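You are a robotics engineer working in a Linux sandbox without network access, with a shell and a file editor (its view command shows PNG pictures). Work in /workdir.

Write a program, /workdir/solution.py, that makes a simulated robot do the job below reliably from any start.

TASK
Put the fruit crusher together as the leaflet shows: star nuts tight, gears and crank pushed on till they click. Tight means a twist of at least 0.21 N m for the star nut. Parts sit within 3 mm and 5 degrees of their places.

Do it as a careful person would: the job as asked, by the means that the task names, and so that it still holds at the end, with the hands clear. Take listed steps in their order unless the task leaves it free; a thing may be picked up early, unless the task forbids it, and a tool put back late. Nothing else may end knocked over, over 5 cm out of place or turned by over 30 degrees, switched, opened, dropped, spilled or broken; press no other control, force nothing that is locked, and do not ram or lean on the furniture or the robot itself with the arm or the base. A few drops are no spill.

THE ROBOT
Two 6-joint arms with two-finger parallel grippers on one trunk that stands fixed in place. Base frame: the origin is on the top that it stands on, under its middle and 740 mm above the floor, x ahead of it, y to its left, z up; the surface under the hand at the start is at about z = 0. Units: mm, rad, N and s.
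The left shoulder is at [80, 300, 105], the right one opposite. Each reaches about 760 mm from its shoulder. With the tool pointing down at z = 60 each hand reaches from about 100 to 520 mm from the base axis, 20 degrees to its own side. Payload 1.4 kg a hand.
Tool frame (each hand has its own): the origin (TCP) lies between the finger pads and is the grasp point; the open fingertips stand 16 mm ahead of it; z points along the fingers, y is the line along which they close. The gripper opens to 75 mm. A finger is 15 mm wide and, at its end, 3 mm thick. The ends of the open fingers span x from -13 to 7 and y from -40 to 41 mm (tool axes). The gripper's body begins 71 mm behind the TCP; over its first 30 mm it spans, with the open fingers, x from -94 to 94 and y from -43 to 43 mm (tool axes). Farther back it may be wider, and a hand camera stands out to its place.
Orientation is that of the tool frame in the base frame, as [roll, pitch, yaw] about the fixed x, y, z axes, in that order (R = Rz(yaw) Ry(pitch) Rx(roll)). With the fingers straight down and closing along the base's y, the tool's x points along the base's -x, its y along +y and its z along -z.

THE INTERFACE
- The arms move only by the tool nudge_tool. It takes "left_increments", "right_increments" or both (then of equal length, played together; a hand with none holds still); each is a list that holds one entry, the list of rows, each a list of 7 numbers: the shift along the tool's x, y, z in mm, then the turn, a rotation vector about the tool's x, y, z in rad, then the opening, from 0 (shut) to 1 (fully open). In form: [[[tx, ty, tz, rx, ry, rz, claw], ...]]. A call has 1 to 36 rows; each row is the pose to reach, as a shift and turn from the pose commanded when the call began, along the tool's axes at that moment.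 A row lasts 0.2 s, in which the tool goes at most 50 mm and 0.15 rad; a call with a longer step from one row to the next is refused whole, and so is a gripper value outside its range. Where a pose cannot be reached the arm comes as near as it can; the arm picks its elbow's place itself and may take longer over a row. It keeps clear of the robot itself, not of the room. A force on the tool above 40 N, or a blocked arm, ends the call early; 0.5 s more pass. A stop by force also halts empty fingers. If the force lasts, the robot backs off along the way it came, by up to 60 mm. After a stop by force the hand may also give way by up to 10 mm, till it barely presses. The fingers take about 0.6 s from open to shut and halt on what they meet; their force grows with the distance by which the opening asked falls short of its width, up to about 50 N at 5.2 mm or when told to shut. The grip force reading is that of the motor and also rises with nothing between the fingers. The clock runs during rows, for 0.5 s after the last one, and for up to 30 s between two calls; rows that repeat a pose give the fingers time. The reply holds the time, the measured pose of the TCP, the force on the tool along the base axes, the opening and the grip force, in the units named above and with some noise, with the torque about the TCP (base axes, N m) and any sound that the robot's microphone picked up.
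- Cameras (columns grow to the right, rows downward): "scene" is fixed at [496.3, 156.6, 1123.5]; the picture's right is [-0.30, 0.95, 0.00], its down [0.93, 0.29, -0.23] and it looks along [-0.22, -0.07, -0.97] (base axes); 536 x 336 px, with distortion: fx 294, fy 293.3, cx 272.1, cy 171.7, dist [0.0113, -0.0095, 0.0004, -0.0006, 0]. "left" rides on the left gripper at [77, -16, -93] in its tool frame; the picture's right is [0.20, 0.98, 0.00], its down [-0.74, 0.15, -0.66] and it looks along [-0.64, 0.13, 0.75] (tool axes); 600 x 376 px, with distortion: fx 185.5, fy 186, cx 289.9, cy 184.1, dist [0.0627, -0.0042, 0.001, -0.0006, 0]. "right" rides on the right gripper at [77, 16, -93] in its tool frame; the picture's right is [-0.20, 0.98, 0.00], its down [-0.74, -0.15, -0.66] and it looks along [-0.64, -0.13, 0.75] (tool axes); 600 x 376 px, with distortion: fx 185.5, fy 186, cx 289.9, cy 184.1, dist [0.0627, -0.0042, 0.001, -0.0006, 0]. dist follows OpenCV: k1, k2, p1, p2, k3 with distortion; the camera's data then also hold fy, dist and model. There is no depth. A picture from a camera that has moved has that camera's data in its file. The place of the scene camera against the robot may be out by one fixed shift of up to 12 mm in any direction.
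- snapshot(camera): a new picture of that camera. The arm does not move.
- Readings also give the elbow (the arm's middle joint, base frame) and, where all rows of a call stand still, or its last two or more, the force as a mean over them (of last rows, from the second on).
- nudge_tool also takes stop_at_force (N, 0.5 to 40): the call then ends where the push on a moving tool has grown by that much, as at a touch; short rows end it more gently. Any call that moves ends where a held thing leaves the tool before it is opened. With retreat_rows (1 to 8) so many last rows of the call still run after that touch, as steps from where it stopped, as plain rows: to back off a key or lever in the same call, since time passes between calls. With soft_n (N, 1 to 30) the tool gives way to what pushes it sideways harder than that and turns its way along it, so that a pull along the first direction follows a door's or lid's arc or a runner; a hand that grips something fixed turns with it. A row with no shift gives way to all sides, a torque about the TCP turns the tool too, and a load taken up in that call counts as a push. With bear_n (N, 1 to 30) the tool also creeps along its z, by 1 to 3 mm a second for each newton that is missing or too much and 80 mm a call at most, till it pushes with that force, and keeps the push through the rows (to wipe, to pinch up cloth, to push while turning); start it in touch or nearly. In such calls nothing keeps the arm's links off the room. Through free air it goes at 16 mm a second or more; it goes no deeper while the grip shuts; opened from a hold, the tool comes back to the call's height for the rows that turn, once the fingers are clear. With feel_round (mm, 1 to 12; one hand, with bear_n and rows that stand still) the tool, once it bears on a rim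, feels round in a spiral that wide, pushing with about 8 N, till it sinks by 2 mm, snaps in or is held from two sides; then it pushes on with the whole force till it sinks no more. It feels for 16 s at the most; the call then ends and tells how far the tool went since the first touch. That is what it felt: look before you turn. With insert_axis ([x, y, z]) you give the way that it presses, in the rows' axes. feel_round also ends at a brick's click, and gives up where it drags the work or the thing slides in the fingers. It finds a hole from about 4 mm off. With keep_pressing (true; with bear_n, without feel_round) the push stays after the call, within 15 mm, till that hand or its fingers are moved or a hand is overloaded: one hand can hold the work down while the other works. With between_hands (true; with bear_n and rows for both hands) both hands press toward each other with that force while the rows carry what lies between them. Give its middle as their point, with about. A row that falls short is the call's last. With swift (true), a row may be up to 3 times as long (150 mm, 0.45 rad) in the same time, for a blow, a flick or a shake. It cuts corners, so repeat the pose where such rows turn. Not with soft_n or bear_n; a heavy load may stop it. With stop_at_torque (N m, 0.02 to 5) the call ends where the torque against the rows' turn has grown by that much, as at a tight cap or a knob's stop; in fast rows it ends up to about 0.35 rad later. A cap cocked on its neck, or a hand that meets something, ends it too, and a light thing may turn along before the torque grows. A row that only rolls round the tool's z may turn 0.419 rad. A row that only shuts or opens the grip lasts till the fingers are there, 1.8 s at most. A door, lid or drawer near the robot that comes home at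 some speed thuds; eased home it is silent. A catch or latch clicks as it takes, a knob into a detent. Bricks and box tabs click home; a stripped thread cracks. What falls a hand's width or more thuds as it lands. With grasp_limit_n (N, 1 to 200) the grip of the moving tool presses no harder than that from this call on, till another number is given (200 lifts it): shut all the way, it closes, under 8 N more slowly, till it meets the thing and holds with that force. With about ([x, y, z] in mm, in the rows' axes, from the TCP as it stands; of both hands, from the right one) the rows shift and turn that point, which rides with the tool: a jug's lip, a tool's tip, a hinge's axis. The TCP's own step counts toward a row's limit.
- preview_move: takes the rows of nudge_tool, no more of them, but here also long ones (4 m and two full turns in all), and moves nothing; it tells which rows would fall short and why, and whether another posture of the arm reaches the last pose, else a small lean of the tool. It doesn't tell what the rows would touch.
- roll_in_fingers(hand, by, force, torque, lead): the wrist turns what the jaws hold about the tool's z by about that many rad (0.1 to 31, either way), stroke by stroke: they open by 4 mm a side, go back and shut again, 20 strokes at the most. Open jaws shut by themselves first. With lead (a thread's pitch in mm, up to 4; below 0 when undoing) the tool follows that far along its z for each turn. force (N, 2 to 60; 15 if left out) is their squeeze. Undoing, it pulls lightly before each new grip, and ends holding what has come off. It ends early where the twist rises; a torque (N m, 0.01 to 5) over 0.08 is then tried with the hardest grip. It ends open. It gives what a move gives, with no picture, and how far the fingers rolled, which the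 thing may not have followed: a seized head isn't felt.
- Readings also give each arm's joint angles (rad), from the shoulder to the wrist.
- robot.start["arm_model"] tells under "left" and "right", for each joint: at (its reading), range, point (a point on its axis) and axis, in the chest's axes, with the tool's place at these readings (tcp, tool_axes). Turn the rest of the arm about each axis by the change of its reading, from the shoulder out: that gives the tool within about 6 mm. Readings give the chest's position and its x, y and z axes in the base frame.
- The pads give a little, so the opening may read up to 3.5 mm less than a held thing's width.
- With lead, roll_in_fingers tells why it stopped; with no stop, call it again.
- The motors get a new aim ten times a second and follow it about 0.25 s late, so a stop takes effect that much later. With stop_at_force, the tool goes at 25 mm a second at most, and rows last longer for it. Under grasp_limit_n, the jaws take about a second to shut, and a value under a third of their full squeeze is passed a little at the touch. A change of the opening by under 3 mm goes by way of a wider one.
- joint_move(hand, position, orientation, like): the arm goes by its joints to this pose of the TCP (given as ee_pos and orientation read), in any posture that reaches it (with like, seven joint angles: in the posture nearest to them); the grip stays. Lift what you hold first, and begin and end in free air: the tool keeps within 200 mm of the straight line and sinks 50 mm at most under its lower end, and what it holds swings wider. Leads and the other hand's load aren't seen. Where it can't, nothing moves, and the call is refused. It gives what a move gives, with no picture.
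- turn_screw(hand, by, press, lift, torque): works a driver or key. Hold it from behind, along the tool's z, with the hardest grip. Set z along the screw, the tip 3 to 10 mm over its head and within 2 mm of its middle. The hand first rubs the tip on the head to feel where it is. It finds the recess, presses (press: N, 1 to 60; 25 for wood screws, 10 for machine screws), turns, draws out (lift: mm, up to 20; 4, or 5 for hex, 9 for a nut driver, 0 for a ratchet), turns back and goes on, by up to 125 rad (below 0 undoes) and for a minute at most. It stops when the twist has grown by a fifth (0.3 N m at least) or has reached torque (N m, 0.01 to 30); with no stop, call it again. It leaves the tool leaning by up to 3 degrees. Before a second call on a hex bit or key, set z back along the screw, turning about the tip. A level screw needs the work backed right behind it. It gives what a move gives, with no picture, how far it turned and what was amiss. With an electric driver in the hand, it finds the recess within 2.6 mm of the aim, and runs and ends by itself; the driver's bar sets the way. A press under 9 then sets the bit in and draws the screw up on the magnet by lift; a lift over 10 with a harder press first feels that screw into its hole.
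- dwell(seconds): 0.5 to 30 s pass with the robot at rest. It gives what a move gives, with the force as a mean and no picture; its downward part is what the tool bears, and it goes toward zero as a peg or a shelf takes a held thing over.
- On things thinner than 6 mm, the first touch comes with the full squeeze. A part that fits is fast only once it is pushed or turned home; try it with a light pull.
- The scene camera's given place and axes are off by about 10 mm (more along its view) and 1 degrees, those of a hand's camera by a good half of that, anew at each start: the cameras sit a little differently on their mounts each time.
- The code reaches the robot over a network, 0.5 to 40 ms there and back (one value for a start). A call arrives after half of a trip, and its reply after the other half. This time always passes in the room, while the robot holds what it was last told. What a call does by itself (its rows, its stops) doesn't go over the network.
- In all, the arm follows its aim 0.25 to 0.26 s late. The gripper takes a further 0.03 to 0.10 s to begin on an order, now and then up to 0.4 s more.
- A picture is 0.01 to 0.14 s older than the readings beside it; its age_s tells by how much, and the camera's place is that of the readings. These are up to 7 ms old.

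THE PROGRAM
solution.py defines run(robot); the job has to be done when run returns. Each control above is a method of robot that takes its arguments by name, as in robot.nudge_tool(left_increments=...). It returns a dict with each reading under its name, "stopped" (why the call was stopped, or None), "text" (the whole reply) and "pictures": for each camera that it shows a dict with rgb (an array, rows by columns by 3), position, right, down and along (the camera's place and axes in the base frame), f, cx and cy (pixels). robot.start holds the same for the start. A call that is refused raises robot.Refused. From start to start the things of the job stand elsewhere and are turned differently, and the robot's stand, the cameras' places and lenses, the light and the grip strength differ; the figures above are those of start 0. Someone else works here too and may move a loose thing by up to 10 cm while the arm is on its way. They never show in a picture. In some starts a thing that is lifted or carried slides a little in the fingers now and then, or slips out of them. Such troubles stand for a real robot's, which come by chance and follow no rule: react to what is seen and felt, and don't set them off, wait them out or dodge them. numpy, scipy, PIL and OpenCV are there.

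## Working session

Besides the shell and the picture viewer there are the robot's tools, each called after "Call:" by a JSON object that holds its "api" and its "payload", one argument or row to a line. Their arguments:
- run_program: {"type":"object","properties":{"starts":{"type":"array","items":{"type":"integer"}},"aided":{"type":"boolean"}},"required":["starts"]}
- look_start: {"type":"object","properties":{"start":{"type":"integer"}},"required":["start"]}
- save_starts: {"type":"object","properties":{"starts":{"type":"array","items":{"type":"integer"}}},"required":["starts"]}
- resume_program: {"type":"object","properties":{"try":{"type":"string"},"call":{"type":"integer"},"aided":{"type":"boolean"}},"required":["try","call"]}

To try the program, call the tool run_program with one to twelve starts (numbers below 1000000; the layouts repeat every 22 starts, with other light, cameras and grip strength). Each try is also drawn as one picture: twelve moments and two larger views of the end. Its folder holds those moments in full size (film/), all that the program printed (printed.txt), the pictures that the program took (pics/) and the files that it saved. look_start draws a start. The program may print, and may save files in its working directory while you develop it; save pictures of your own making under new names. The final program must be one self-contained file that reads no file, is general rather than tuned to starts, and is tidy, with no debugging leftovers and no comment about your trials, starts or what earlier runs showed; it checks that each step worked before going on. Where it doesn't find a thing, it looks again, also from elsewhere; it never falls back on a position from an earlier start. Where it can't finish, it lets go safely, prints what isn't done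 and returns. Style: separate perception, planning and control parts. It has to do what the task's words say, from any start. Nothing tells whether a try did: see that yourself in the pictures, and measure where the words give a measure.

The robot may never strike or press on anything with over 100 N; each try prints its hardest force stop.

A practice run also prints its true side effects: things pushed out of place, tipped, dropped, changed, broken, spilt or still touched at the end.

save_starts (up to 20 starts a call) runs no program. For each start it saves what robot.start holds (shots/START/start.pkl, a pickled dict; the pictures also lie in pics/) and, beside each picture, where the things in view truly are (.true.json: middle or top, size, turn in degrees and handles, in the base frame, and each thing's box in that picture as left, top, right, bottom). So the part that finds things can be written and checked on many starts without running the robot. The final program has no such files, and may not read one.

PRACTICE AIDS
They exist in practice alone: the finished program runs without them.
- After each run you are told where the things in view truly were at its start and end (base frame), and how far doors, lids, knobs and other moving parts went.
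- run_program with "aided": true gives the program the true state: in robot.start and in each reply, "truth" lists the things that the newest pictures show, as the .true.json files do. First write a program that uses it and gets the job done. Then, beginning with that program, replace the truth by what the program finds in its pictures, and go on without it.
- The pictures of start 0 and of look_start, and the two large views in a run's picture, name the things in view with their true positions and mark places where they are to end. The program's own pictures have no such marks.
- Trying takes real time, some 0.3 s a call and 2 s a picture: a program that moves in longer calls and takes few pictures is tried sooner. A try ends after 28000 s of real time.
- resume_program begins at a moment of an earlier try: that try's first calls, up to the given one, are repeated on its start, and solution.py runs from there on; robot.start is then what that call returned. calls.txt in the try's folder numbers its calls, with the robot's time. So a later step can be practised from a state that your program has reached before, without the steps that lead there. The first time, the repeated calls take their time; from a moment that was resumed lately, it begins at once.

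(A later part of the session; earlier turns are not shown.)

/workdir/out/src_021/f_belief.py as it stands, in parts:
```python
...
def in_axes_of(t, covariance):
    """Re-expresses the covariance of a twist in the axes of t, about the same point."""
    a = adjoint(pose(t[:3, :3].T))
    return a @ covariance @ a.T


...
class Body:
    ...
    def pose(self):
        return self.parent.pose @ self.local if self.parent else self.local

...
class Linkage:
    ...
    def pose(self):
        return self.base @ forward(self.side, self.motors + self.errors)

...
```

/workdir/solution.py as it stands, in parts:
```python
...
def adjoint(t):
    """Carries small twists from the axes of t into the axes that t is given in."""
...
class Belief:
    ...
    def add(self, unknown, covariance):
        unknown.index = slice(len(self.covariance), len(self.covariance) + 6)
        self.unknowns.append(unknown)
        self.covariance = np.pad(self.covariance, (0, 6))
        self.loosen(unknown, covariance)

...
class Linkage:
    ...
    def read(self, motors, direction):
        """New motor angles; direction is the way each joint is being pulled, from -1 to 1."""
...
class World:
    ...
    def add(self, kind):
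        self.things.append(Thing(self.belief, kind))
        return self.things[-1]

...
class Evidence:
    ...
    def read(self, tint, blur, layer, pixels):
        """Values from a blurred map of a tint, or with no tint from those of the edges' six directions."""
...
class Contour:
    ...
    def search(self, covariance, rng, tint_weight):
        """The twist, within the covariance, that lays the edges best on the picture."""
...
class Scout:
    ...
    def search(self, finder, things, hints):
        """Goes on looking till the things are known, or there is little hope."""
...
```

```bash
cd /workdir/dev; cat build.py; cat harness.py | head -80; python -m pyflakes --version 2>&1 | head -1
```

```text
# python dev/build.py [experiment.py]  -> solution.py
import glob,sys
s='\n\n'.join(open(f).read().strip('\n')+'\n' for f in sorted(glob.glob('/workdir/src/[a-y]_*.py')))
if len(sys.argv)>1: s+=open('/workdir/dev/harness.py').read()+open(sys.argv[1]).read()
open('/workdir/solution.py','w').write(s)


# ---------------------------------------------------------------- development harness
import pickle, time, traceback, os
np.set_printoptions(precision=1, suppress=True, linewidth=200)
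LOGF = None
def log(*a):
    global LOGF
    if LOGF is None: LOGF = open('log.txt', 'w')
    print(f'{CLOCK[0]:6.1f}', *a, file=LOGF, flush=True)
LIMIT = [2600, 4500]; T0 = time.time(); CLOCK = [0.0]; COUNT = {'calls': 0, 'pics': 0}; TRUTH = [None]
class Spy:
    def __init__(s, robot): s.robot = robot; s.start = robot.start; s.Refused = robot.Refused; s.f = open('replies.pkl', 'wb'); pickle.dump(('start', {}, robot.start), s.f); s.last = robot.start
    def __getattr__(s, name):
        def call(**kw):
            if CLOCK[0] > LIMIT[0] or time.time() - T0 > LIMIT[1]: raise SystemError('time cap')
            r = getattr(s.robot, name)(**kw); COUNT['calls'] += 1
            if name == 'snapshot': COUNT['pics'] += 1; TRUTH[0] = r.get('truth'); SEEN.append(TRUTH[0] or [])
            else: s.last = r
            CLOCK[0] = r.get('clock', CLOCK[0])
            keep = dict(r)
            if 'pictures' in r: keep['pictures'] = {k: dict(p, rgb=cv2.imencode('.png', p['rgb'], [cv2.IMWRITE_PNG_COMPRESSION, 1])[1]) for k, p in r['pictures'].items()}
            pickle.dump((name, kw, keep), s.f); s.f.flush()
            odd = [l for l in r['text'].split('\n') if not l.startswith(('clock', 'left', 'right', 'chest', 'taken'))]
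            if odd or r['stopped']: log(f"   #{COUNT['calls']} {name}:", r['stopped'], *odd)
            return r
        return call
def tw(a, b): return to_twist(inverse(a) @ b) * [1, 1, 1, 1 / DEG, 1 / DEG, 1 / DEG]
def overlay(picture, shape, placed, covers, name, text):
    c = Contour(picture, shape, placed, covers, 1200)
    mid = c.pixels.mean(0) if len(c.pixels) else picture.size / 2
    half = int(np.clip(1.25 * np.abs(c.pixels - mid).max() if len(c.pixels) else 200, 30, 200)); sc = 160 / half
    M = np.array([[sc, 0, 160 - sc * mid[0]], [0, sc, 160 - sc * mid[1]]])
    im = cv2.warpAffine(((picture.image / 255).clip(0, 1) ** .65 * 255).astype(np.uint8)[:, :, ::-1].copy(), M, (320, 320), flags=cv2.INTER_CUBIC)
    for p in c.pixels @ M[:, :2].T + M[:, 2]: cv2.circle(im, (int(p[0] + .5), int(p[1] + .5)), 0, (255, 255, 0), -1)
    cv2.putText(im, text, (3, 14), 0, .45, (0, 255, 255), 1); os.makedirs('ov', exist_ok=True); cv2.imwrite(f'ov/{name}.jpg', im)
_follow = Eyes.follow; _sight = Eyes.sight; SIGHTS = []
def sight(self, *a, **k): SIGHTS.append(_sight(self, *a, **k)); return SIGHTS[-1]
def follow(self, picture, thing, *a, **k):
    m = shift(*thing.shape.middle); e = thing.pose @ m; cam = picture.pose; SIGHTS.clear(); s = _follow(self, picture, thing, *a, **k)
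    if s.length > 0:
        n = thing.kind.name.split()[-1]; d = cam @ s.placed @ m; who = [h.name[0] for h in self.world.hands if h.camera is picture.camera]
        log(f"   p{COUNT['pics']}{''.join(who)} {n} e{s.edges:.2f} t{s.tint:.2f} sh{s.share:.2f} len{s.length:.0f} d", d[:3, 3] - e[:3, 3], rotation_vector(d @ inverse(e)) / DEG, '' if s is SIGHTS[0] else f'near+{s.score - SIGHTS[0].score:.2f}' if s is SIGHTS[1] else f'WIDE from {SIGHTS[0].score:.2f}', '' if s.seen else 'UNSEEN')
        if thing.kind is not FRAME or s.score < .5 or COUNT['pics'] < 12: overlay(picture, thing.shape, s.placed, self.covers(picture, thing), f"{COUNT['pics']:03d}_{n}", f"p{COUNT['pics']} {n} {s.edges:.2f} {s.tint:.2f}")
    return s
Eyes.sight = sight; Eyes.follow = follow
KN = {'pulp dish': DISH, 'bearing': BEARING, 'long-shafted roller': WHITE_ROLLER, 'short-shafted roller': BLACK_ROLLER, 'hopper': HOPPER, 'star nut': NUT, 'white gear': WHITE_GEAR, 'black gear': BLACK_GEAR, 'crank': CRANK}
def pose_from_truth(t):
    n = t['name']; k = KN[n]; c = t['centre']; yaw = t['yaw'] * DEG; tilt = t['tilt']; R = rot_z(yaw)
    if 'roller' in n: R = R @ rot_x(-PI / 2)
    elif n in ('pulp dish', 'hopper'): R = R @ rot_z(-PI / 2)
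    elif n == 'crank': R = R @ (rot_y(14 * DEG) if tilt < 45 else rot_x(PI / 2))
    elif n == 'bearing' and tilt > 45: R = R @ (rot_y(PI / 2) if t['foot_top_z'][1] - t['foot_top_z'][0] < 21 else rot_x(PI / 2))
    elif n == 'star nut': R = R @ rot_x(tilt * DEG) @ rot_z(.19)
    elif 'gear' in n: R = rot_y(tilt * DEG * (1 if c[0] > 330 else -1)) @ R
    return moved(R, np.array(c) - apply(R, k.shape.middle))
def truth_near(thing):
    c = [t for t in TRUTH[0] or [] if KN.get(t['name']) is thing.kind]
    if not c: return None
    t = min(c, key=lambda t: norm(t['centre'] - thing.middle)); f = [x['centre'] for x in TRUTH[0] if x['name'] == 'crusher frame']
    return (np.array(t['centre']) - (f[0] if f else 0) + ([0, 0, 58] if f else 0), t['yaw'], t['tilt'])
def put_truth(p, t):
    T = pose_from_truth(t); flat = t['tilt'] in (0, 90, 180)
    p.put(None, T, spread((1.5, 1.5, .3 if flat else 1.5), (.3, .3, 3) if flat else 4))
def truth_start(J, truth):
    W = J.world; tr = {t['name']: t for t in truth}; F = tr['crusher frame']['centre']
    W.board.put(None, shift(*tr['crusher board']['centre'][:2], 12), spread((2, 2, .01), (.01, .01, .2))); W.frame.put(None, shift(F[0], F[1], 12), spread((.3, .3, .05), (.03, .03, .1)))
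    for t in truth:
        if t['name'] in KN: put_truth([p for p in J.parts if p.kind is KN[t['name']] and not p.known][0], t)
    for p in J.parts:
        if not p.known: p.put(None, shift(500, -600 + 60 * J.parts.index(p), 0), spread(1, 1))
    J.scout.has_surveyed = True
def short_trace():
    import sys; t, e, tb = sys.exc_info(); return ' > '.join(f'{f.name}:{f.lineno}' for f in traceback.extract_tb(tb)[1:]) + f' {t.__name__} {e}'
def guarded(main):
    def run(robot):
        t0 = time.process_time()
        try: main(Spy(robot))
        except Exception: print(short_trace()); log(traceback.format_exc())
        print(f"clock {CLOCK[0]:.0f} cpu {time.process_time() - t0:.0f}", COUNT)
python3.13: No module named pyflakes
```

```bash
cd /workdir/dev; export OMP_NUM_THREADS=1 OPENBLAS_NUM_THREADS=1; python build.py
python - <<'EOF'
import ast,re,collections
src=open('/workdir/solution.py').read()
t=ast.parse(src)
names=collections.Counter(re.findall(r'[A-Za-z_][A-Za-z_0-9]*',src))
defs=set()
for n in ast.walk(t):
    if isinstance(n,(ast.FunctionDef,ast.ClassDef)): defs.add(n.name)
    if isinstance(n,ast.Name) and isinstance(n.ctx,ast.Store): defs.add(n.id)
    if isinstance(n,ast.Attribute) and isinstance(n.ctx,ast.Store): defs.add(n.attr)
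    if isinstance(n,ast.arg): defs.add(n.arg)
    if isinstance(n,ast.alias): defs.add((n.asname or n.name).split('.')[-1])
print([d for d in sorted(defs) if names[d]<2])
print(len(src.splitlines()), max(map(len,src.splitlines())))
print([l for l in src.splitlines() if re.search(r'open\(|pickle|imwrite|truth|print\(',l)])
EOF
head -40 /workdir/solution.py; rm -rf /workdir/keep/src_027; cp -r /workdir/src /workdir/keep/src_027; cp /workdir/solution.py /workdir/keep/solution_027.py
```

```text
['__enter__', '__exit__', '__getitem__', 'in_axes_of']
3225 130
['            wishes *= in_the_open([(shape, placed)], apply(placed, shape.middle) + 2000 * Z, points)', 'def in_the_open(bodies, point, eyes, berth=3.0):', '    costs[(rays[:, 2] < 0) | ~in_the_open(space.world.bodies(but=thing) + space.other_arm, point, point + rays)] = np.inf', '    quality[quality > 0] *= in_the_open(blinds, point, cameras[quality > 0, :3, 3])', '            past_fingers = in_the_open(hand.bodies()[:2], point, point + 150 * views, 10.0)', '        print(setback)', '        print("Not done: " + ", ".join(undone) if undone else "The fruit crusher is put together.")']
"""Assembles the fruit crusher: dish, bearings, rollers, hopper, star nuts, gears, crank."""
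import contextlib
import copy
import functools
import itertools
import math
import re
from dataclasses import dataclass, field, replace

import cv2
import numpy as np
from scipy.sparse.csgraph import dijkstra
from scipy.spatial.transform import Rotation

cv2.setNumThreads(1)

# ======================================================================
# Geometry: poses are 4 x 4 matrices, lengths are mm, angles are rad
# ======================================================================

X, Y, Z = np.eye(3)
PI = math.pi
DEG = PI / 180


def unit(v):
    v = np.asarray(v, float)
    return v / np.maximum(np.linalg.norm(v, axis=-1, keepdims=True), 1e-12)


def norm(v):
    return float(np.linalg.norm(v))


def wrap(angle, period=2 * PI):
    return (angle + period / 2) % period - period / 2


def pose(rotation=None, position=(0, 0, 0)):
    t = np.eye(4)
```

```bash
cd /workdir/src; grep -n "in_axes_of" -B3 -A6 *.py; awk 'length>125{print FILENAME": "FNR}' *.py
```

```text
f_belief.py-7-    return np.diag(np.r_[np.broadcast_to(millimetres, 3), np.broadcast_to(degrees, 3) * DEG] ** 2)
f_belief.py-8-
f_belief.py-9-
f_belief.py:10:def in_axes_of(t, covariance):
f_belief.py-11-    """Re-expresses the covariance of a twist in the axes of t, about the same point."""
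f_belief.py-12-    a = adjoint(pose(t[:3, :3].T))
f_belief.py-13-    return a @ covariance @ a.T
f_belief.py-14-
f_belief.py-15-
f_belief.py-16-class Belief:
c_models.py: 131
j_finding.py: 157
l_plans.py: 197
l_plans.py: 376
o_mounting.py: 53
o_mounting.py: 154
p_scout.py: 78
```

```bash
cd /workdir/dev; export OMP_NUM_THREADS=1 OPENBLAS_NUM_THREADS=1
python - <<'EOF'
p='/workdir/src/f_belief.py'
s=open(p).read()
old='''def in_axes_of(t, covariance):
    """Re-expresses the covariance of a twist in the axes of t, about the same point."""
    a = adjoint(pose(t[:3, :3].T))
    return a @ covariance @ a.T


'''
assert s.count(old)==1
open(p,'w').write(s.replace(old,''))
EOF
grep -n in_axes_of *.py | head -3
python build.py; python -c "
import ast;ast.parse(open('/workdir/solution.py').read())
import importlib.util as u
s=u.spec_from_file_location('solution','/workdir/solution.py');m=u.module_from_spec(s);import sys;sys.modules['solution']=m;s.loader.exec_module(m);print('ok',m.run)"
rm -rf /workdir/keep/src_027; cp -r /workdir/src /workdir/keep/src_027; cp /workdir/solution.py /workdir/keep/solution_027.py; tail -5 /workdir/solution.py
```

```text
ok <function run at 0x7fcc30c4ac00>
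        print("Not done: " + ", ".join(undone) if undone else "The fruit crusher is put together.")


def run(robot):
    Job(robot).run()
```

Call:
{"api": "run_program", "payload": {
  "starts": [106,89,66,69,70,73,75,76,77,82,20,21],
  "aided": false
}}

```text
start 106: the program ran to its end; ended at 1252 s after 611 calls; force stops 0; side effects: none; picture: runs/027_start106/film.png
truly, at the start (base frame, mm): pulp dish middle [250.0, -40.0, 30.0], turned 90.0 degrees; bearing middle [520.0, -111.0, 17.0], turned 96.0 degrees; bearing middle [513.0, -57.0, 17.0], turned -102.0 degrees; bearing middle [479.0, -138.0, 29.0], turned 36.0 degrees; bearing middle [418.0, -151.0, 29.0], turned -137.0 degrees; long-shafted roller middle [214.0, 309.0, 32.0], turned 0.0 degrees; short-shafted roller middle [299.0, 300.0, 32.0], turned 0.0 degrees; hopper middle [262.0, -238.0, 46.0], turned -45.0 degrees; white gear middle [445.0, 196.0, 22.0], turned -168.0 degrees; black gear middle [462.0, 51.0, 22.0], turned -23.0 degrees; crank middle [479.0, 357.0, 38.0], turned 110.0 degrees; star nut middle [507.0, 514.0, 14.0], turned 24.0 degrees; star nut middle [98.0, 441.0, 12.0], turned 49.0 degrees; crusher board middle [330.0, 120.0, 13.0], turned 90.0 degrees; crusher frame middle [290.0, 110.0, 70.0], turned 90.0 degrees
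truly, at the end (base frame, mm): pulp dish middle [290.0, 110.0, 38.0], turned 91.0 degrees; bearing middle [268.0, 166.0, 99.0], turned 90.0 degrees; bearing middle [312.0, 165.0, 99.0], turned -90.0 degrees; long-shafted roller middle [312.0, 127.0, 95.0], turned -1.0 degrees; short-shafted roller middle [268.0, 118.0, 95.0], turned 0.0 degrees; hopper middle [290.0, 109.0, 151.0], turned -90.0 degrees; white gear middle [312.0, 185.0, 95.0], turned 0.0 degrees; black gear middle [268.0, 186.0, 95.0], turned -180.0 degrees; crank middle [314.0, 231.0, 67.0], turned -1.0 degrees; star nut middle [195.0, 110.0, 131.0], turned -4.0 degrees; star nut middle [385.0, 110.0, 131.0], turned 117.0 degrees; crusher frame middle [290.0, 110.0, 70.0], turned 90.0 degrees; crusher board middle [330.0, 120.0, 13.0], turned 90.0 degrees
the bearing lies 9 mm and 11 degrees from where it did
the bearing lies 7 mm and 7 degrees from where it did
the star nut lies 5 mm and 11 degrees from where it did
The fruit crusher is put together.

start 89: the program ran to its end; ended at 1210 s after 571 calls; force stops 0; side effects: none; picture: runs/027_start89/film.png
truly, at the start (base frame, mm): pulp dish middle [197.0, -200.0, 30.0], turned -99.0 degrees; bearing middle [455.0, -139.0, 29.0], turned 126.0 degrees; bearing middle [433.0, 27.0, 29.0], turned 26.0 degrees; bearing middle [454.0, -329.0, 29.0], turned -45.0 degrees; bearing middle [522.0, 86.0, 17.0], turned -1.0 degrees; long-shafted roller middle [214.0, 159.0, 32.0], turned 0.0 degrees; short-shafted roller middle [299.0, 150.0, 32.0], turned 0.0 degrees; hopper middle [283.0, -410.0, 46.0], turned -110.0 degrees; white gear middle [158.0, 203.0, 19.0], turned 96.0 degrees; black gear middle [503.0,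 144.0, 19.0], turned -157.0 degrees; crank middle [367.0, 318.0, 38.0], turned -56.0 degrees; star nut middle [211.0, 369.0, 24.0], turned 5.0 degrees; star nut middle [271.0, 302.0, 24.0], turned -122.0 degrees; crusher frame middle [290.0, -40.0, 70.0], turned 90.0 degrees; crusher board middle [330.0, -30.0, 13.0], turned 90.0 degrees; pink straining cloth middle [399.0, 679.0, 13.0], its own corners [[316.0, 798.0, 1.0], [301.0, 579.0, 2.0], [470.0, 553.0, 2.0], [475.0, 787.0, 1.0]], 37% lying open
truly, at the end (base frame, mm): pulp dish middle [292.0, -40.0, 38.0], turned -91.0 degrees; bearing middle [312.0, 15.0, 99.0], turned 89.0 degrees; bearing middle [268.0, 16.0, 99.0], turned -90.0 degrees; long-shafted roller middle [313.0, -22.0, 95.0], turned 179.0 degrees; short-shafted roller middle [267.0, -32.0, 95.0], turned 0.0 degrees; hopper middle [289.0, -40.0, 151.0], turned -90.0 degrees; white gear middle [313.0, 36.0, 95.0], turned -1.0 degrees; black gear middle [267.0, 36.0, 95.0], turned 0.0 degrees; crank middle [313.0, 82.0, 67.0], turned -179.0 degrees; star nut middle [385.0, -41.0, 131.0], turned 111.0 degrees; star nut middle [195.0, -40.0, 131.0], turned -141.0 degrees; pink straining cloth middle [399.0, 679.0, 13.0], its own corners [[316.0, 798.0, 1.0], [301.0, 579.0, 2.0], [470.0, 553.0, 2.0], [475.0, 787.0, 1.0]], 37% lying open; crusher frame middle [290.0, -40.0, 70.0], turned 90.0 degrees
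the white gear left a gap of 32 mm between the fingers
The fruit crusher is put together.

start 66: the program ran to its end; ended at 1428 s after 636 calls; force stops 0; side effects: none; picture: runs/027_start66/film.png
truly, at the start (base frame, mm): pulp dish middle [250.0, -140.0, 30.0], turned 90.0 degrees; bearing middle [347.0, -113.0, 29.0], turned -69.0 degrees; bearing middle [429.0, -25.0, 29.0], turned 135.0 degrees; bearing middle [450.0, -72.0, 29.0], turned -53.0 degrees; bearing middle [434.0, 63.0, 29.0], turned 134.0 degrees; long-shafted roller middle [214.0, 209.0, 32.0], turned 0.0 degrees; short-shafted roller middle [299.0, 199.0, 32.0], turned 0.0 degrees; hopper middle [249.0, -334.0, 46.0], turned -36.0 degrees; white gear middle [502.0, 171.0, 19.0], turned -136.0 degrees; black gear middle [336.0, 445.0, 22.0], turned -80.0 degrees; crank middle [459.0, 420.0, 38.0], turned -35.0 degrees; star nut middle [211.0, 461.0, 12.0], turned 122.0 degrees; star nut middle [437.0, 123.0, 24.0], turned 35.0 degrees; crusher board middle [330.0, 20.0, 13.0], turned 90.0 degrees; crusher frame middle [290.0, 10.0, 70.0], turned 90.0 degrees; pink straining cloth middle [399.0, 729.0, 13.0], its own corners [[316.0, 848.0, 1.0], [301.0, 629.0, 2.0], [470.0, 603.0, 2.0], [475.0, 837.0, 1.0]], 37% lying open
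truly, at the end (base frame, mm): bearing middle [312.0, 66.0, 99.0], turned -90.0 degrees; bearing middle [268.0, 66.0, 99.0], turned -90.0 degrees; long-shafted roller middle [312.0, 28.0, 95.0], turned 1.0 degrees; short-shafted roller middle [268.0, 18.0, 95.0], turned 1.0 degrees; hopper middle [290.0, 9.0, 151.0], turned 90.0 degrees; white gear middle [311.0, 86.0, 95.0], turned 1.0 degrees; black gear middle [267.0, 86.0, 95.0], turned 1.0 degrees; crank middle [310.0, 132.0, 67.0], turned -168.0 degrees; star nut middle [385.0, 10.0, 131.0], turned 54.0 degrees; star nut middle [195.0, 10.0, 131.0], turned -96.0 degrees; pink straining cloth middle [399.0, 729.0, 13.0], its own corners [[316.0, 848.0, 1.0], [301.0, 629.0, 2.0], [470.0, 603.0, 2.0], [475.0, 837.0, 1.0]], 37% lying open
the left hand does not get round the star nut
the left hand does not get round the star nut
the left hand does not get round the star nut
the left hand does not get round the star nut
The fruit crusher is put together.

start 69: the program ran to its end; ended at 1367 s after 646 calls; force stops 0; side effects: none; picture: runs/027_start69/film.png
truly, at the start (base frame, mm): pulp dish middle [250.0, -90.0, 30.0], turned 90.0 degrees; bearing middle [478.0, -103.0, 29.0], turned -9.0 degrees; bearing middle [481.0, -314.0, 29.0], turned -135.0 degrees; bearing middle [147.0, -28.0, 9.0], turned -105.0 degrees; bearing middle [471.0, 183.0, 29.0], turned 90.0 degrees; long-shafted roller middle [214.0, 259.0, 32.0], turned 0.0 degrees; short-shafted roller middle [299.0, 250.0, 32.0], turned 0.0 degrees; hopper middle [304.0, -298.0, 46.0], turned 174.0 degrees; white gear middle [460.0, 84.0, 22.0], turned -61.0 degrees; black gear middle [399.0, 320.0, 22.0],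 turned 33.0 degrees; crank middle [407.0, 172.0, 38.0], turned -18.0 degrees; star nut middle [371.0, 451.0, 24.0], turned -32.0 degrees; star nut middle [216.0, 576.0, 12.0], turned 108.0 degrees; crusher board middle [330.0, 70.0, 13.0], turned 90.0 degrees; crusher frame middle [290.0, 60.0, 70.0], turned 90.0 degrees
truly, at the end (base frame, mm): bearing middle [268.0, 116.0, 99.0], turned -90.0 degrees; bearing middle [312.0, 116.0, 99.0], turned 90.0 degrees; long-shafted roller middle [311.0, 78.0, 95.0], turned 0.0 degrees; short-shafted roller middle [267.0, 68.0, 95.0], turned 0.0 degrees; hopper middle [291.0, 59.0, 151.0], turned -90.0 degrees; white gear middle [312.0, 136.0, 95.0], turned 180.0 degrees; black gear middle [267.0, 136.0, 95.0], turned -180.0 degrees; crank middle [312.0, 182.0, 67.0], turned -6.0 degrees; star nut middle [195.0, 60.0, 131.0], turned 45.0 degrees; star nut middle [385.0, 60.0, 131.0], turned 7.0 degrees; crusher frame middle [290.0, 60.0, 70.0], turned 90.0 degrees; crusher board middle [330.0, 70.0, 13.0], turned 90.0 degrees
the right hand does not get in line with the bearing
the left arm was stopped on its way
The fruit crusher is put together.

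start 70: the program ran to its end; ended at 1701 s after 817 calls; force stops 1, the hardest at 40 N; side effects: none; picture: runs/027_start70/film.png
truly, at the start (base frame, mm): pulp dish middle [250.0, -190.0, 30.0], turned 90.0 degrees; bearing middle [375.0, -239.0, 29.0], turned -13.0 degrees; bearing middle [513.0, -183.0, 17.0], turned 0.0 degrees; bearing middle [454.0, -82.0, 29.0], turned 179.0 degrees; bearing middle [136.0, -13.0, 17.0], turned 113.0 degrees; long-shafted roller middle [214.0, 159.0, 32.0], turned 0.0 degrees; short-shafted roller middle [299.0, 150.0, 32.0], turned 0.0 degrees; hopper middle [347.0, -436.0, 46.0], turned -154.0 degrees; white gear middle [502.0, 95.0, 19.0], turned -42.0 degrees; black gear middle [356.0, 350.0, 22.0], turned -59.0 degrees; crank middle [473.0, 310.0, 38.0], turned 140.0 degrees; star nut middle [379.0, 121.0, 24.0], turned 69.0 degrees; star nut middle [363.0, 279.0, 24.0], turned 49.0 degrees; crusher frame middle [290.0, -40.0, 70.0], turned 90.0 degrees; crusher board middle [330.0, -30.0, 13.0], turned 90.0 degrees; pink straining cloth middle [399.0, 679.0, 13.0], its own corners [[316.0, 798.0, 1.0], [301.0, 579.0, 2.0], [470.0, 553.0, 2.0], [475.0, 787.0, 1.0]], 37% lying open
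truly, at the end (base frame, mm): pulp dish middle [291.0, -40.0, 38.0], turned 89.0 degrees; bearing middle [268.0, 16.0, 99.0], turned -89.0 degrees; bearing middle [312.0, 15.0, 99.0], turned 90.0 degrees; long-shafted roller middle [313.0, -22.0, 95.0], turned 180.0 degrees; short-shafted roller middle [268.0, -32.0, 95.0], turned 1.0 degrees; hopper middle [289.0, -41.0, 151.0], turned -90.0 degrees; white gear middle [313.0, 36.0, 95.0], turned 0.0 degrees; black gear middle [267.0, 36.0, 95.0], turned 1.0 degrees; crank middle [313.0, 82.0, 67.0], turned -1.0 degrees; star nut middle [195.0, -40.0, 131.0], turned 128.0 degrees; star nut middle [385.0, -40.0, 131.0], turned -80.0 degrees; pink straining cloth middle [399.0, 679.0, 13.0], its own corners [[316.0, 798.0, 1.0], [301.0, 579.0, 2.0], [470.0, 553.0, 2.0], [475.0, 787.0, 1.0]], 37% lying open; crusher frame middle [290.0, -40.0, 70.0], turned 90.0 degrees
the bearing lies 4 mm and 17 degrees from where it did
the bearing lies 3 mm and 14 degrees from where it did
the right arm was stopped while it pressed
the star nut lies 6 mm and 2 degrees from where it did
the crank has left the fingers
The fruit crusher is put together.

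start 73: the program ran to its end; ended at 1594 s after 751 calls; force stops 0; side effects: none; picture: runs/027_start73/film.png
truly, at the start (base frame, mm): pulp dish middle [190.0, -192.0, 30.0], turned 90.0 degrees; bearing middle [353.0, -217.0, 29.0], turned -41.0 degrees; bearing middle [481.0, -344.0, 29.0], turned -15.0 degrees; bearing middle [472.0, -2.0, 29.0], turned 101.0 degrees; bearing middle [518.0, 203.0, 17.0], turned -118.0 degrees; long-shafted roller middle [214.0, 209.0, 32.0], turned 0.0 degrees; short-shafted roller middle [299.0, 200.0, 32.0], turned 0.0 degrees; hopper middle [292.0, -383.0, 46.0], turned -155.0 degrees; white gear middle [138.0, 217.0, 10.0], turned -132.0 degrees; black gear middle [493.0, -67.0, 22.0], turned 129.0 degrees; crank middle [434.0, 294.0, 38.0], turned 103.0 degrees; star nut middle [432.0, 436.0, 24.0], turned 98.0 degrees; star nut middle [373.0, 275.0, 24.0], turned -62.0 degrees; crusher board middle [330.0, 20.0, 13.0], turned 90.0 degrees; crusher frame middle [290.0, 10.0, 70.0], turned 90.0 degrees; pink straining cloth middle [399.0, 729.0, 13.0], its own corners [[316.0, 848.0, 1.0], [301.0, 629.0, 2.0], [470.0, 603.0, 2.0], [475.0, 837.0, 1.0]], 37% lying open
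truly, at the end (base frame, mm): pulp dish middle [290.0, 10.0, 38.0], turned 89.0 degrees; bearing middle [269.0, 65.0, 99.0], turned 89.0 degrees; bearing middle [313.0, 65.0, 99.0], turned -91.0 degrees; long-shafted roller middle [313.0, 27.0, 95.0], turned -1.0 degrees; short-shafted roller middle [268.0, 18.0, 95.0], turned -1.0 degrees; hopper middle [291.0, 10.0, 151.0], turned -90.0 degrees; white gear middle [314.0, 85.0, 95.0], turned 179.0 degrees; black gear middle [269.0, 86.0, 95.0], turned -1.0 degrees; crank middle [322.0, 131.0, 68.0], turned -1.0 degrees; star nut middle [386.0, 10.0, 131.0], turned 53.0 degrees; star nut middle [196.0, 10.0, 131.0], turned 148.0 degrees; pink straining cloth middle [399.0, 729.0, 13.0], its own corners [[316.0, 848.0, 1.0], [301.0, 629.0, 2.0], [470.0, 603.0, 2.0], [475.0, 837.0, 1.0]], 37% lying open
the bearing lies 5 mm and 2 degrees from where it did
the right arm was stopped on its way
the left hand does not get round the bearing
the bearing lies 3 mm and 27 degrees from where it did
the left hand does not get round the black gear
The fruit crusher is put together.

start 75: the program ran to its end; ended at 1525 s after 676 calls; force stops 0; side effects: none; picture: runs/027_start75/film.png
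truly, at the start (base frame, mm): pulp dish middle [250.0, -90.0, 30.0], turned 90.0 degrees; bearing middle [374.0, -104.0, 29.0], turned 164.0 degrees; bearing middle [461.0, 123.0, 29.0], turned 17.0 degrees; bearing middle [513.0, 100.0, 17.0], turned -23.0 degrees; bearing middle [461.0, -36.0, 29.0], turned -10.0 degrees; long-shafted roller middle [214.0, 259.0, 32.0], turned 0.0 degrees; short-shafted roller middle [299.0, 250.0, 32.0], turned 0.0 degrees; hopper middle [409.0, -343.0, 46.0], turned 53.0 degrees; white gear middle [488.0, 332.0, 22.0], turned -49.0 degrees; black gear middle [515.0, 215.0, 16.0], turned 91.0 degrees; crank middle [383.0, 204.0, 38.0], turned 140.0 degrees; star nut middle [300.0, 365.0, 24.0], turned 106.0 degrees; star nut middle [223.0, 463.0, 24.0], turned -178.0 degrees; crusher board middle [330.0, 70.0, 13.0], turned 90.0 degrees; crusher frame middle [290.0, 60.0, 70.0], turned 90.0 degrees
truly, at the end (base frame, mm): pulp dish middle [290.0, 60.0, 38.0], turned 91.0 degrees; bearing middle [312.0, 116.0, 99.0], turned 90.0 degrees; bearing middle [268.0, 116.0, 99.0], turned 90.0 degrees; long-shafted roller middle [312.0, 78.0, 95.0], turned 180.0 degrees; short-shafted roller middle [267.0, 68.0, 95.0], turned 0.0 degrees; hopper middle [291.0, 61.0, 151.0], turned 90.0 degrees; white gear middle [313.0, 136.0, 95.0], turned 0.0 degrees; black gear middle [267.0, 136.0, 95.0], turned 0.0 degrees; crank middle [308.0, 182.0, 67.0], turned 180.0 degrees; star nut middle [385.0, 60.0, 131.0], turned 68.0 degrees; star nut middle [195.0, 60.0, 131.0], turned -32.0 degrees; crusher frame middle [290.0, 60.0, 70.0], turned 90.0 degrees; crusher board middle [330.0, 70.0, 13.0], turned 90.0 degrees
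the white roller does not sit right
the black gear lies 4 mm and 16 degrees from where it did
the black gear is nowhere to be seen
The fruit crusher is put together.

start 76: the program ran to its end; ended at 1191 s after 552 calls; force stops 0; side effects: none; picture: runs/027_start76/film.png
truly, at the start (base frame, mm): pulp dish middle [199.0, -206.0, 30.0], turned -86.0 degrees; bearing middle [490.0, -413.0, 29.0], turned 11.0 degrees; bearing middle [282.0, -438.0, 29.0], turned -86.0 degrees; bearing middle [404.0, -436.0, 29.0], turned 164.0 degrees; bearing middle [515.0, -342.0, 17.0], turned 130.0 degrees; long-shafted roller middle [214.0, 159.0, 32.0], turned 0.0 degrees; short-shafted roller middle [299.0, 150.0, 32.0], turned 0.0 degrees; hopper middle [280.0, -340.0, 46.0], turned 90.0 degrees; white gear middle [502.0, 141.0, 20.0], turned 173.0 degrees; black gear middle [462.0, -4.0, 22.0], turned 117.0 degrees; crank middle [192.0, 303.0, 38.0], turned 140.0 degrees; star nut middle [314.0, 369.0, 24.0], turned -95.0 degrees; star nut middle [249.0, 412.0, 12.0], turned 102.0 degrees; crusher frame middle [290.0, -40.0, 70.0], turned 90.0 degrees; crusher board middle [330.0, -30.0, 13.0], turned 90.0 degrees; pink straining cloth middle [399.0, 679.0, 13.0], its own corners [[316.0, 798.0, 1.0], [301.0, 579.0, 2.0], [470.0, 553.0, 2.0], [475.0, 787.0, 1.0]], 37% lying open
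truly, at the end (base frame, mm): long-shafted roller middle [311.0, -22.0, 95.0], turned -1.0 degrees; short-shafted roller middle [268.0, -32.0, 95.0], turned -1.0 degrees; hopper middle [290.0, -41.0, 151.0], turned 90.0 degrees; white gear middle [312.0, 36.0, 95.0], turned -1.0 degrees; black gear middle [268.0, 36.0, 95.0], turned -1.0 degrees; crank middle [312.0, 82.0, 67.0], turned -137.0 degrees; star nut middle [195.0, -40.0, 131.0], turned 125.0 degrees; star nut middle [385.0, -40.0, 131.0], turned -88.0 degrees; pink straining cloth middle [399.0, 679.0, 13.0], its own corners [[316.0, 798.0, 1.0], [301.0, 579.0, 2.0], [470.0, 553.0, 2.0], [475.0, 787.0, 1.0]], 37% lying open; crusher frame middle [290.0, -40.0, 70.0], turned 90.0 degrees
The fruit crusher is put together.

start 77: the program ran to its end; ended at 1427 s after 688 calls; force stops 0; side effects: none; picture: runs/027_start77/film.png
truly, at the start (base frame, mm): pulp dish middle [250.0, -40.0, 30.0], turned 90.0 degrees; bearing middle [413.0, -198.0, 29.0], turned 90.0 degrees; bearing middle [528.0, 32.0, 13.0], turned 86.0 degrees; bearing middle [346.0, -25.0, 29.0], turned -139.0 degrees; bearing middle [463.0, -251.0, 29.0], turned 32.0 degrees; long-shafted roller middle [214.0, 309.0, 32.0], turned 0.0 degrees; short-shafted roller middle [299.0, 300.0, 32.0], turned 0.0 degrees; hopper middle [294.0, -256.0, 46.0], turned -179.0 degrees; white gear middle [501.0, 232.0, 20.0], turned 155.0 degrees; black gear middle [138.0, 462.0, 10.0], turned 69.0 degrees; crank middle [419.0, 392.0, 38.0], turned -178.0 degrees; star nut middle [512.0, 355.0, 12.0], turned 157.0 degrees; star nut middle [200.0, 549.0, 24.0], turned -157.0 degrees; crusher board middle [330.0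, 120.0, 13.0], turned 90.0 degrees; crusher frame middle [290.0, 110.0, 70.0], turned 90.0 degrees
truly, at the end (base frame, mm): pulp dish middle [289.0, 109.0, 38.0], turned 91.0 degrees; bearing middle [268.0, 166.0, 99.0], turned 90.0 degrees; bearing middle [312.0, 165.0, 99.0], turned -90.0 degrees; long-shafted roller middle [312.0, 127.0, 95.0], turned -1.0 degrees; short-shafted roller middle [267.0, 118.0, 95.0], turned -180.0 degrees; hopper middle [289.0, 110.0, 151.0], turned -90.0 degrees; white gear middle [312.0, 185.0, 95.0], turned 179.0 degrees; black gear middle [267.0, 186.0, 95.0], turned -180.0 degrees; crank middle [315.0, 231.0, 67.0], turned -1.0 degrees; star nut middle [385.0, 110.0, 131.0], turned 130.0 degrees; star nut middle [195.0, 110.0, 131.0], turned -57.0 degrees; crusher frame middle [290.0, 110.0, 70.0], turned 90.0 degrees; crusher board middle [330.0, 120.0, 13.0], turned 90.0 degrees
The fruit crusher is put together.

start 82: the program ran to its end; ended at 1322 s after 610 calls; force stops 0; side effects: none; picture: runs/027_start82/film.png
truly, at the start (base frame, mm): pulp dish middle [290.0, -220.0, 30.0], turned 150.0 degrees; bearing middle [519.0, -207.0, 17.0], turned -61.0 degrees; bearing middle [442.0, -107.0, 29.0], turned 45.0 degrees; bearing middle [519.0, -77.0, 9.0], turned -61.0 degrees; bearing middle [479.0, -375.0, 29.0], turned -120.0 degrees; long-shafted roller middle [214.0, 159.0, 32.0], turned 0.0 degrees; short-shafted roller middle [299.0, 150.0, 32.0], turned 0.0 degrees; hopper middle [328.0, -435.0, 46.0], turned -82.0 degrees; white gear middle [359.0, 359.0, 22.0], turned 159.0 degrees; black gear middle [509.0, 233.0, 17.0], turned 37.0 degrees; crank middle [290.0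, 321.0, 38.0], turned 73.0 degrees; star nut middle [477.0, 59.0, 24.0], turned 44.0 degrees; star nut middle [375.0, 208.0, 24.0], turned 135.0 degrees; crusher frame middle [290.0, -40.0, 70.0], turned 90.0 degrees; crusher board middle [330.0, -30.0, 13.0], turned 90.0 degrees; pink straining cloth middle [399.0, 679.0, 13.0], its own corners [[316.0, 798.0, 1.0], [301.0, 579.0, 2.0], [470.0, 553.0, 2.0], [475.0, 787.0, 1.0]], 37% lying open
truly, at the end (base frame, mm): pulp dish middle [290.0, -40.0, 38.0], turned -90.0 degrees; bearing middle [268.0, 15.0, 99.0], turned -90.0 degrees; bearing middle [312.0, 15.0, 99.0], turned -90.0 degrees; long-shafted roller middle [312.0, -23.0, 95.0], turned -180.0 degrees; short-shafted roller middle [268.0, -33.0, 95.0], turned 0.0 degrees; hopper middle [289.0, -41.0, 151.0], turned -90.0 degrees; white gear middle [312.0, 35.0, 95.0], turned -180.0 degrees; black gear middle [268.0, 35.0, 95.0], turned 180.0 degrees; crank middle [312.0, 81.0, 67.0], turned -3.0 degrees; star nut middle [195.0, -41.0, 131.0], turned 6.0 degrees; star nut middle [385.0, -40.0, 131.0], turned -52.0 degrees; pink straining cloth middle [399.0, 679.0, 13.0], its own corners [[316.0, 798.0, 1.0], [301.0, 579.0, 2.0], [470.0, 553.0, 2.0], [475.0, 787.0, 1.0]], 37% lying open; crusher frame middle [290.0, -41.0, 70.0], turned 90.0 degrees
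the right hand does not get round the star nut
The fruit crusher is put together.

start 20: the program ran to its end; ended at 1057 s after 492 calls; force stops 0; side effects: none; picture: runs/027_start20/film.png
truly, at the start (base frame, mm): pulp dish middle [250.0, -40.0, 30.0], turned 90.0 degrees; bearing middle [248.0, -285.0, 29.0], turned 62.0 degrees; bearing middle [454.0, -110.0, 29.0], turned 17.0 degrees; bearing middle [484.0, 143.0, 29.0], turned 143.0 degrees; bearing middle [490.0, 249.0, 29.0], turned -176.0 degrees; long-shafted roller middle [214.0, 309.0, 32.0], turned 0.0 degrees; short-shafted roller middle [299.0, 300.0, 32.0], turned 0.0 degrees; hopper middle [280.0, -190.0, 46.0], turned 90.0 degrees; white gear middle [389.0, 262.0, 22.0], turned 3.0 degrees; black gear middle [320.0, 530.0, 22.0], turned -17.0 degrees; crank middle [397.0, 427.0, 38.0], turned 66.0 degrees; star nut middle [491.0, 300.0, 24.0], turned 120.0 degrees; star nut middle [313.0, 432.0, 24.0], turned -176.0 degrees; pink straining cloth middle [399.0, 829.0, 13.0], its own corners [[316.0, 948.0, 1.0], [301.0, 729.0, 2.0], [470.0, 703.0, 2.0], [475.0, 937.0, 1.0]], 37% lying open; crusher frame middle [290.0, 110.0, 70.0], turned 90.0 degrees; crusher board middle [330.0, 120.0, 13.0], turned 90.0 degrees
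truly, at the end (base frame, mm): pulp dish middle [289.0, 109.0, 38.0], turned 91.0 degrees; bearing middle [267.0, 166.0, 99.0], turned 90.0 degrees; bearing middle [312.0, 166.0, 99.0], turned -90.0 degrees; long-shafted roller middle [312.0, 127.0, 95.0], turned 0.0 degrees; short-shafted roller middle [267.0, 118.0, 95.0], turned 0.0 degrees; hopper middle [289.0, 111.0, 151.0], turned 90.0 degrees; white gear middle [312.0, 185.0, 95.0], turned -180.0 degrees; black gear middle [267.0, 186.0, 95.0], turned 0.0 degrees; crank middle [314.0, 231.0, 67.0], turned -1.0 degrees; star nut middle [385.0, 110.0, 131.0], turned 126.0 degrees; star nut middle [195.0, 110.0, 131.0], turned -94.0 degrees; crusher frame middle [290.0, 110.0, 70.0], turned 90.0 degrees; crusher board middle [330.0, 120.0, 13.0], turned 90.0 degrees
The fruit crusher is put together.

start 21: the program ran to its end; ended at 710 s after 396 calls; force stops 0; side effects: none; picture: runs/027_start21/film.png
truly, at the start (base frame, mm): pulp dish middle [200.0, -351.0, 30.0], turned 117.0 degrees; bearing middle [446.0, -17.0, 29.0], turned -166.0 degrees; bearing middle [472.0, -178.0, 29.0], turned 30.0 degrees; bearing middle [143.0, -87.0, 17.0], turned -78.0 degrees; bearing middle [338.0, -424.0, 29.0], turned -161.0 degrees; long-shafted roller middle [214.0, 159.0, 32.0], turned 0.0 degrees; short-shafted roller middle [299.0, 149.0, 32.0], turned 0.0 degrees; hopper middle [442.0, -443.0, 46.0], turned 176.0 degrees; white gear middle [471.0, 311.0, 22.0], turned 104.0 degrees; black gear middle [504.0, -118.0, 18.0], turned 75.0 degrees; crank middle [507.0, 139.0, 26.0], turned -92.0 degrees; star nut middle [116.0, 178.0, 12.0], turned -120.0 degrees; star nut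 middle [197.0, 410.0, 12.0], turned -136.0 degrees; crusher frame middle [290.0, -40.0, 70.0], turned 90.0 degrees; crusher board middle [330.0, -30.0, 13.0], turned 90.0 degrees; pink straining cloth middle [399.0, 679.0, 13.0], its own corners [[316.0, 798.0, 1.0], [301.0, 579.0, 2.0], [470.0, 553.0, 2.0], [475.0, 787.0, 1.0]], 37% lying open
truly, at the end (base frame, mm): pulp dish middle [289.0, -40.0, 38.0], turned -89.0 degrees; bearing middle [268.0, 16.0, 99.0], turned 90.0 degrees; bearing middle [312.0, 16.0, 99.0], turned 90.0 degrees; bearing middle [268.0, -96.0, 99.0], turned -91.0 degrees; bearing middle [312.0, -96.0, 99.0], turned -90.0 degrees; long-shafted roller middle [313.0, -21.0, 95.0], turned -180.0 degrees; short-shafted roller middle [268.0, -30.0, 95.0], turned 0.0 degrees; hopper middle [291.0, -41.0, 151.0], turned -90.0 degrees; white gear middle [471.0, 311.0, 22.0], turned 104.0 degrees; black gear middle [505.0, -118.0, 18.0], turned 75.0 degrees; crank middle [507.0, 139.0, 26.0], turned -92.0 degrees; star nut middle [116.0, 178.0, 12.0], turned -120.0 degrees; star nut middle [197.0, 410.0, 12.0], turned -136.0 degrees; pink straining cloth middle [399.0, 679.0, 13.0], its own corners [[316.0, 798.0, 1.0], [301.0, 579.0, 2.0], [470.0, 553.0, 2.0], [475.0, 787.0, 1.0]], 37% lying open; crusher frame middle [290.0, -40.0, 70.0], turned 90.0 degrees
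the right hand does not get round the star nut
the right hand does not get round the star nut
the right hand does not get round the star nut
the right hand does not get round the star nut
the right hand does not get round the star nut
the right hand does not get round the star nut
the right hand does not get round the star nut
the right hand does not get round the star nut
Not done: star nut, star nut, white gear, black gear, crank
```

```bash
cd /workdir/runs/027_start21; ls; ls pics | tail -30 | tr '\n' ' '; tail -60 calls.txt | cut -c1-220
```

```text
calls.txt
film
film.png
pics
printed.txt
solution.py
327_right.json 327_right.png 339_right.json 339_right.png 341_right.json 341_right.png 352_right.json 352_right.png 356_right.json 356_right.png 368_right.json 368_right.png 370_right.json 370_right.png 381_right.json 381_right.png 383_right.json 383_right.png 395_right.json 395_right.png 397_right.json 397_right.png 408_right.json 408_right.png 411_right.json 411_right.png 423_right.json 423_right.png 425_right.json 425_right.png 337 626.7 s nudge_tool
338 627.4 s nudge_tool
339 628.6 s nudge_tool
340 630.1 s nudge_tool
341 636.2 s joint_move
342 639.0 s nudge_tool
343 639.0 s snapshot
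344 640.5 s nudge_tool
345 640.5 s snapshot
346 641.4 s nudge_tool
347 642.1 s nudge_tool
348 642.9 s nudge_tool
349 643.6 s nudge_tool
350 644.4 s nudge_tool
351 645.1 s nudge_tool
352 646.2 s nudge_tool
353 647.8 s nudge_tool
354 653.1 s joint_move
355 654.6 s nudge_tool
356 654.7 s snapshot
357 656.1 s nudge_tool
358 656.1 s snapshot
359 657.2 s nudge_tool
360 658.0 s nudge_tool
361 658.7 s nudge_tool
362 659.5 s nudge_tool
363 660.2 s nudge_tool
364 660.9 s nudge_tool
365 662.1 s nudge_tool
366 663.6 s nudge_tool
367 671.2 s joint_move
368 674.8 s nudge_tool
369 674.8 s snapshot
370 675.9 s nudge_tool
371 677.0 s nudge_tool
372 677.0 s snapshot
373 677.9 s nudge_tool
374 678.6 s nudge_tool
375 679.3 s nudge_tool
376 680.1 s nudge_tool
377 680.8 s nudge_tool
378 681.6 s nudge_tool
379 682.7 s nudge_tool
380 684.3 s nudge_tool
381 689.4 s joint_move
382 691.0 s nudge_tool
383 691.0 s snapshot
384 692.2 s nudge_tool
385 692.2 s snapshot
386 693.1 s nudge_tool
387 693.8 s nudge_tool
388 694.5 s nudge_tool
389 695.3 s nudge_tool
390 696.0 s nudge_tool
391 696.8 s nudge_tool
392 697.9 s nudge_tool
393 699.5 s nudge_tool
394 700.6 s joint_move
395 708.3 s nudge_tool
396 709.7 s nudge_tool
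```

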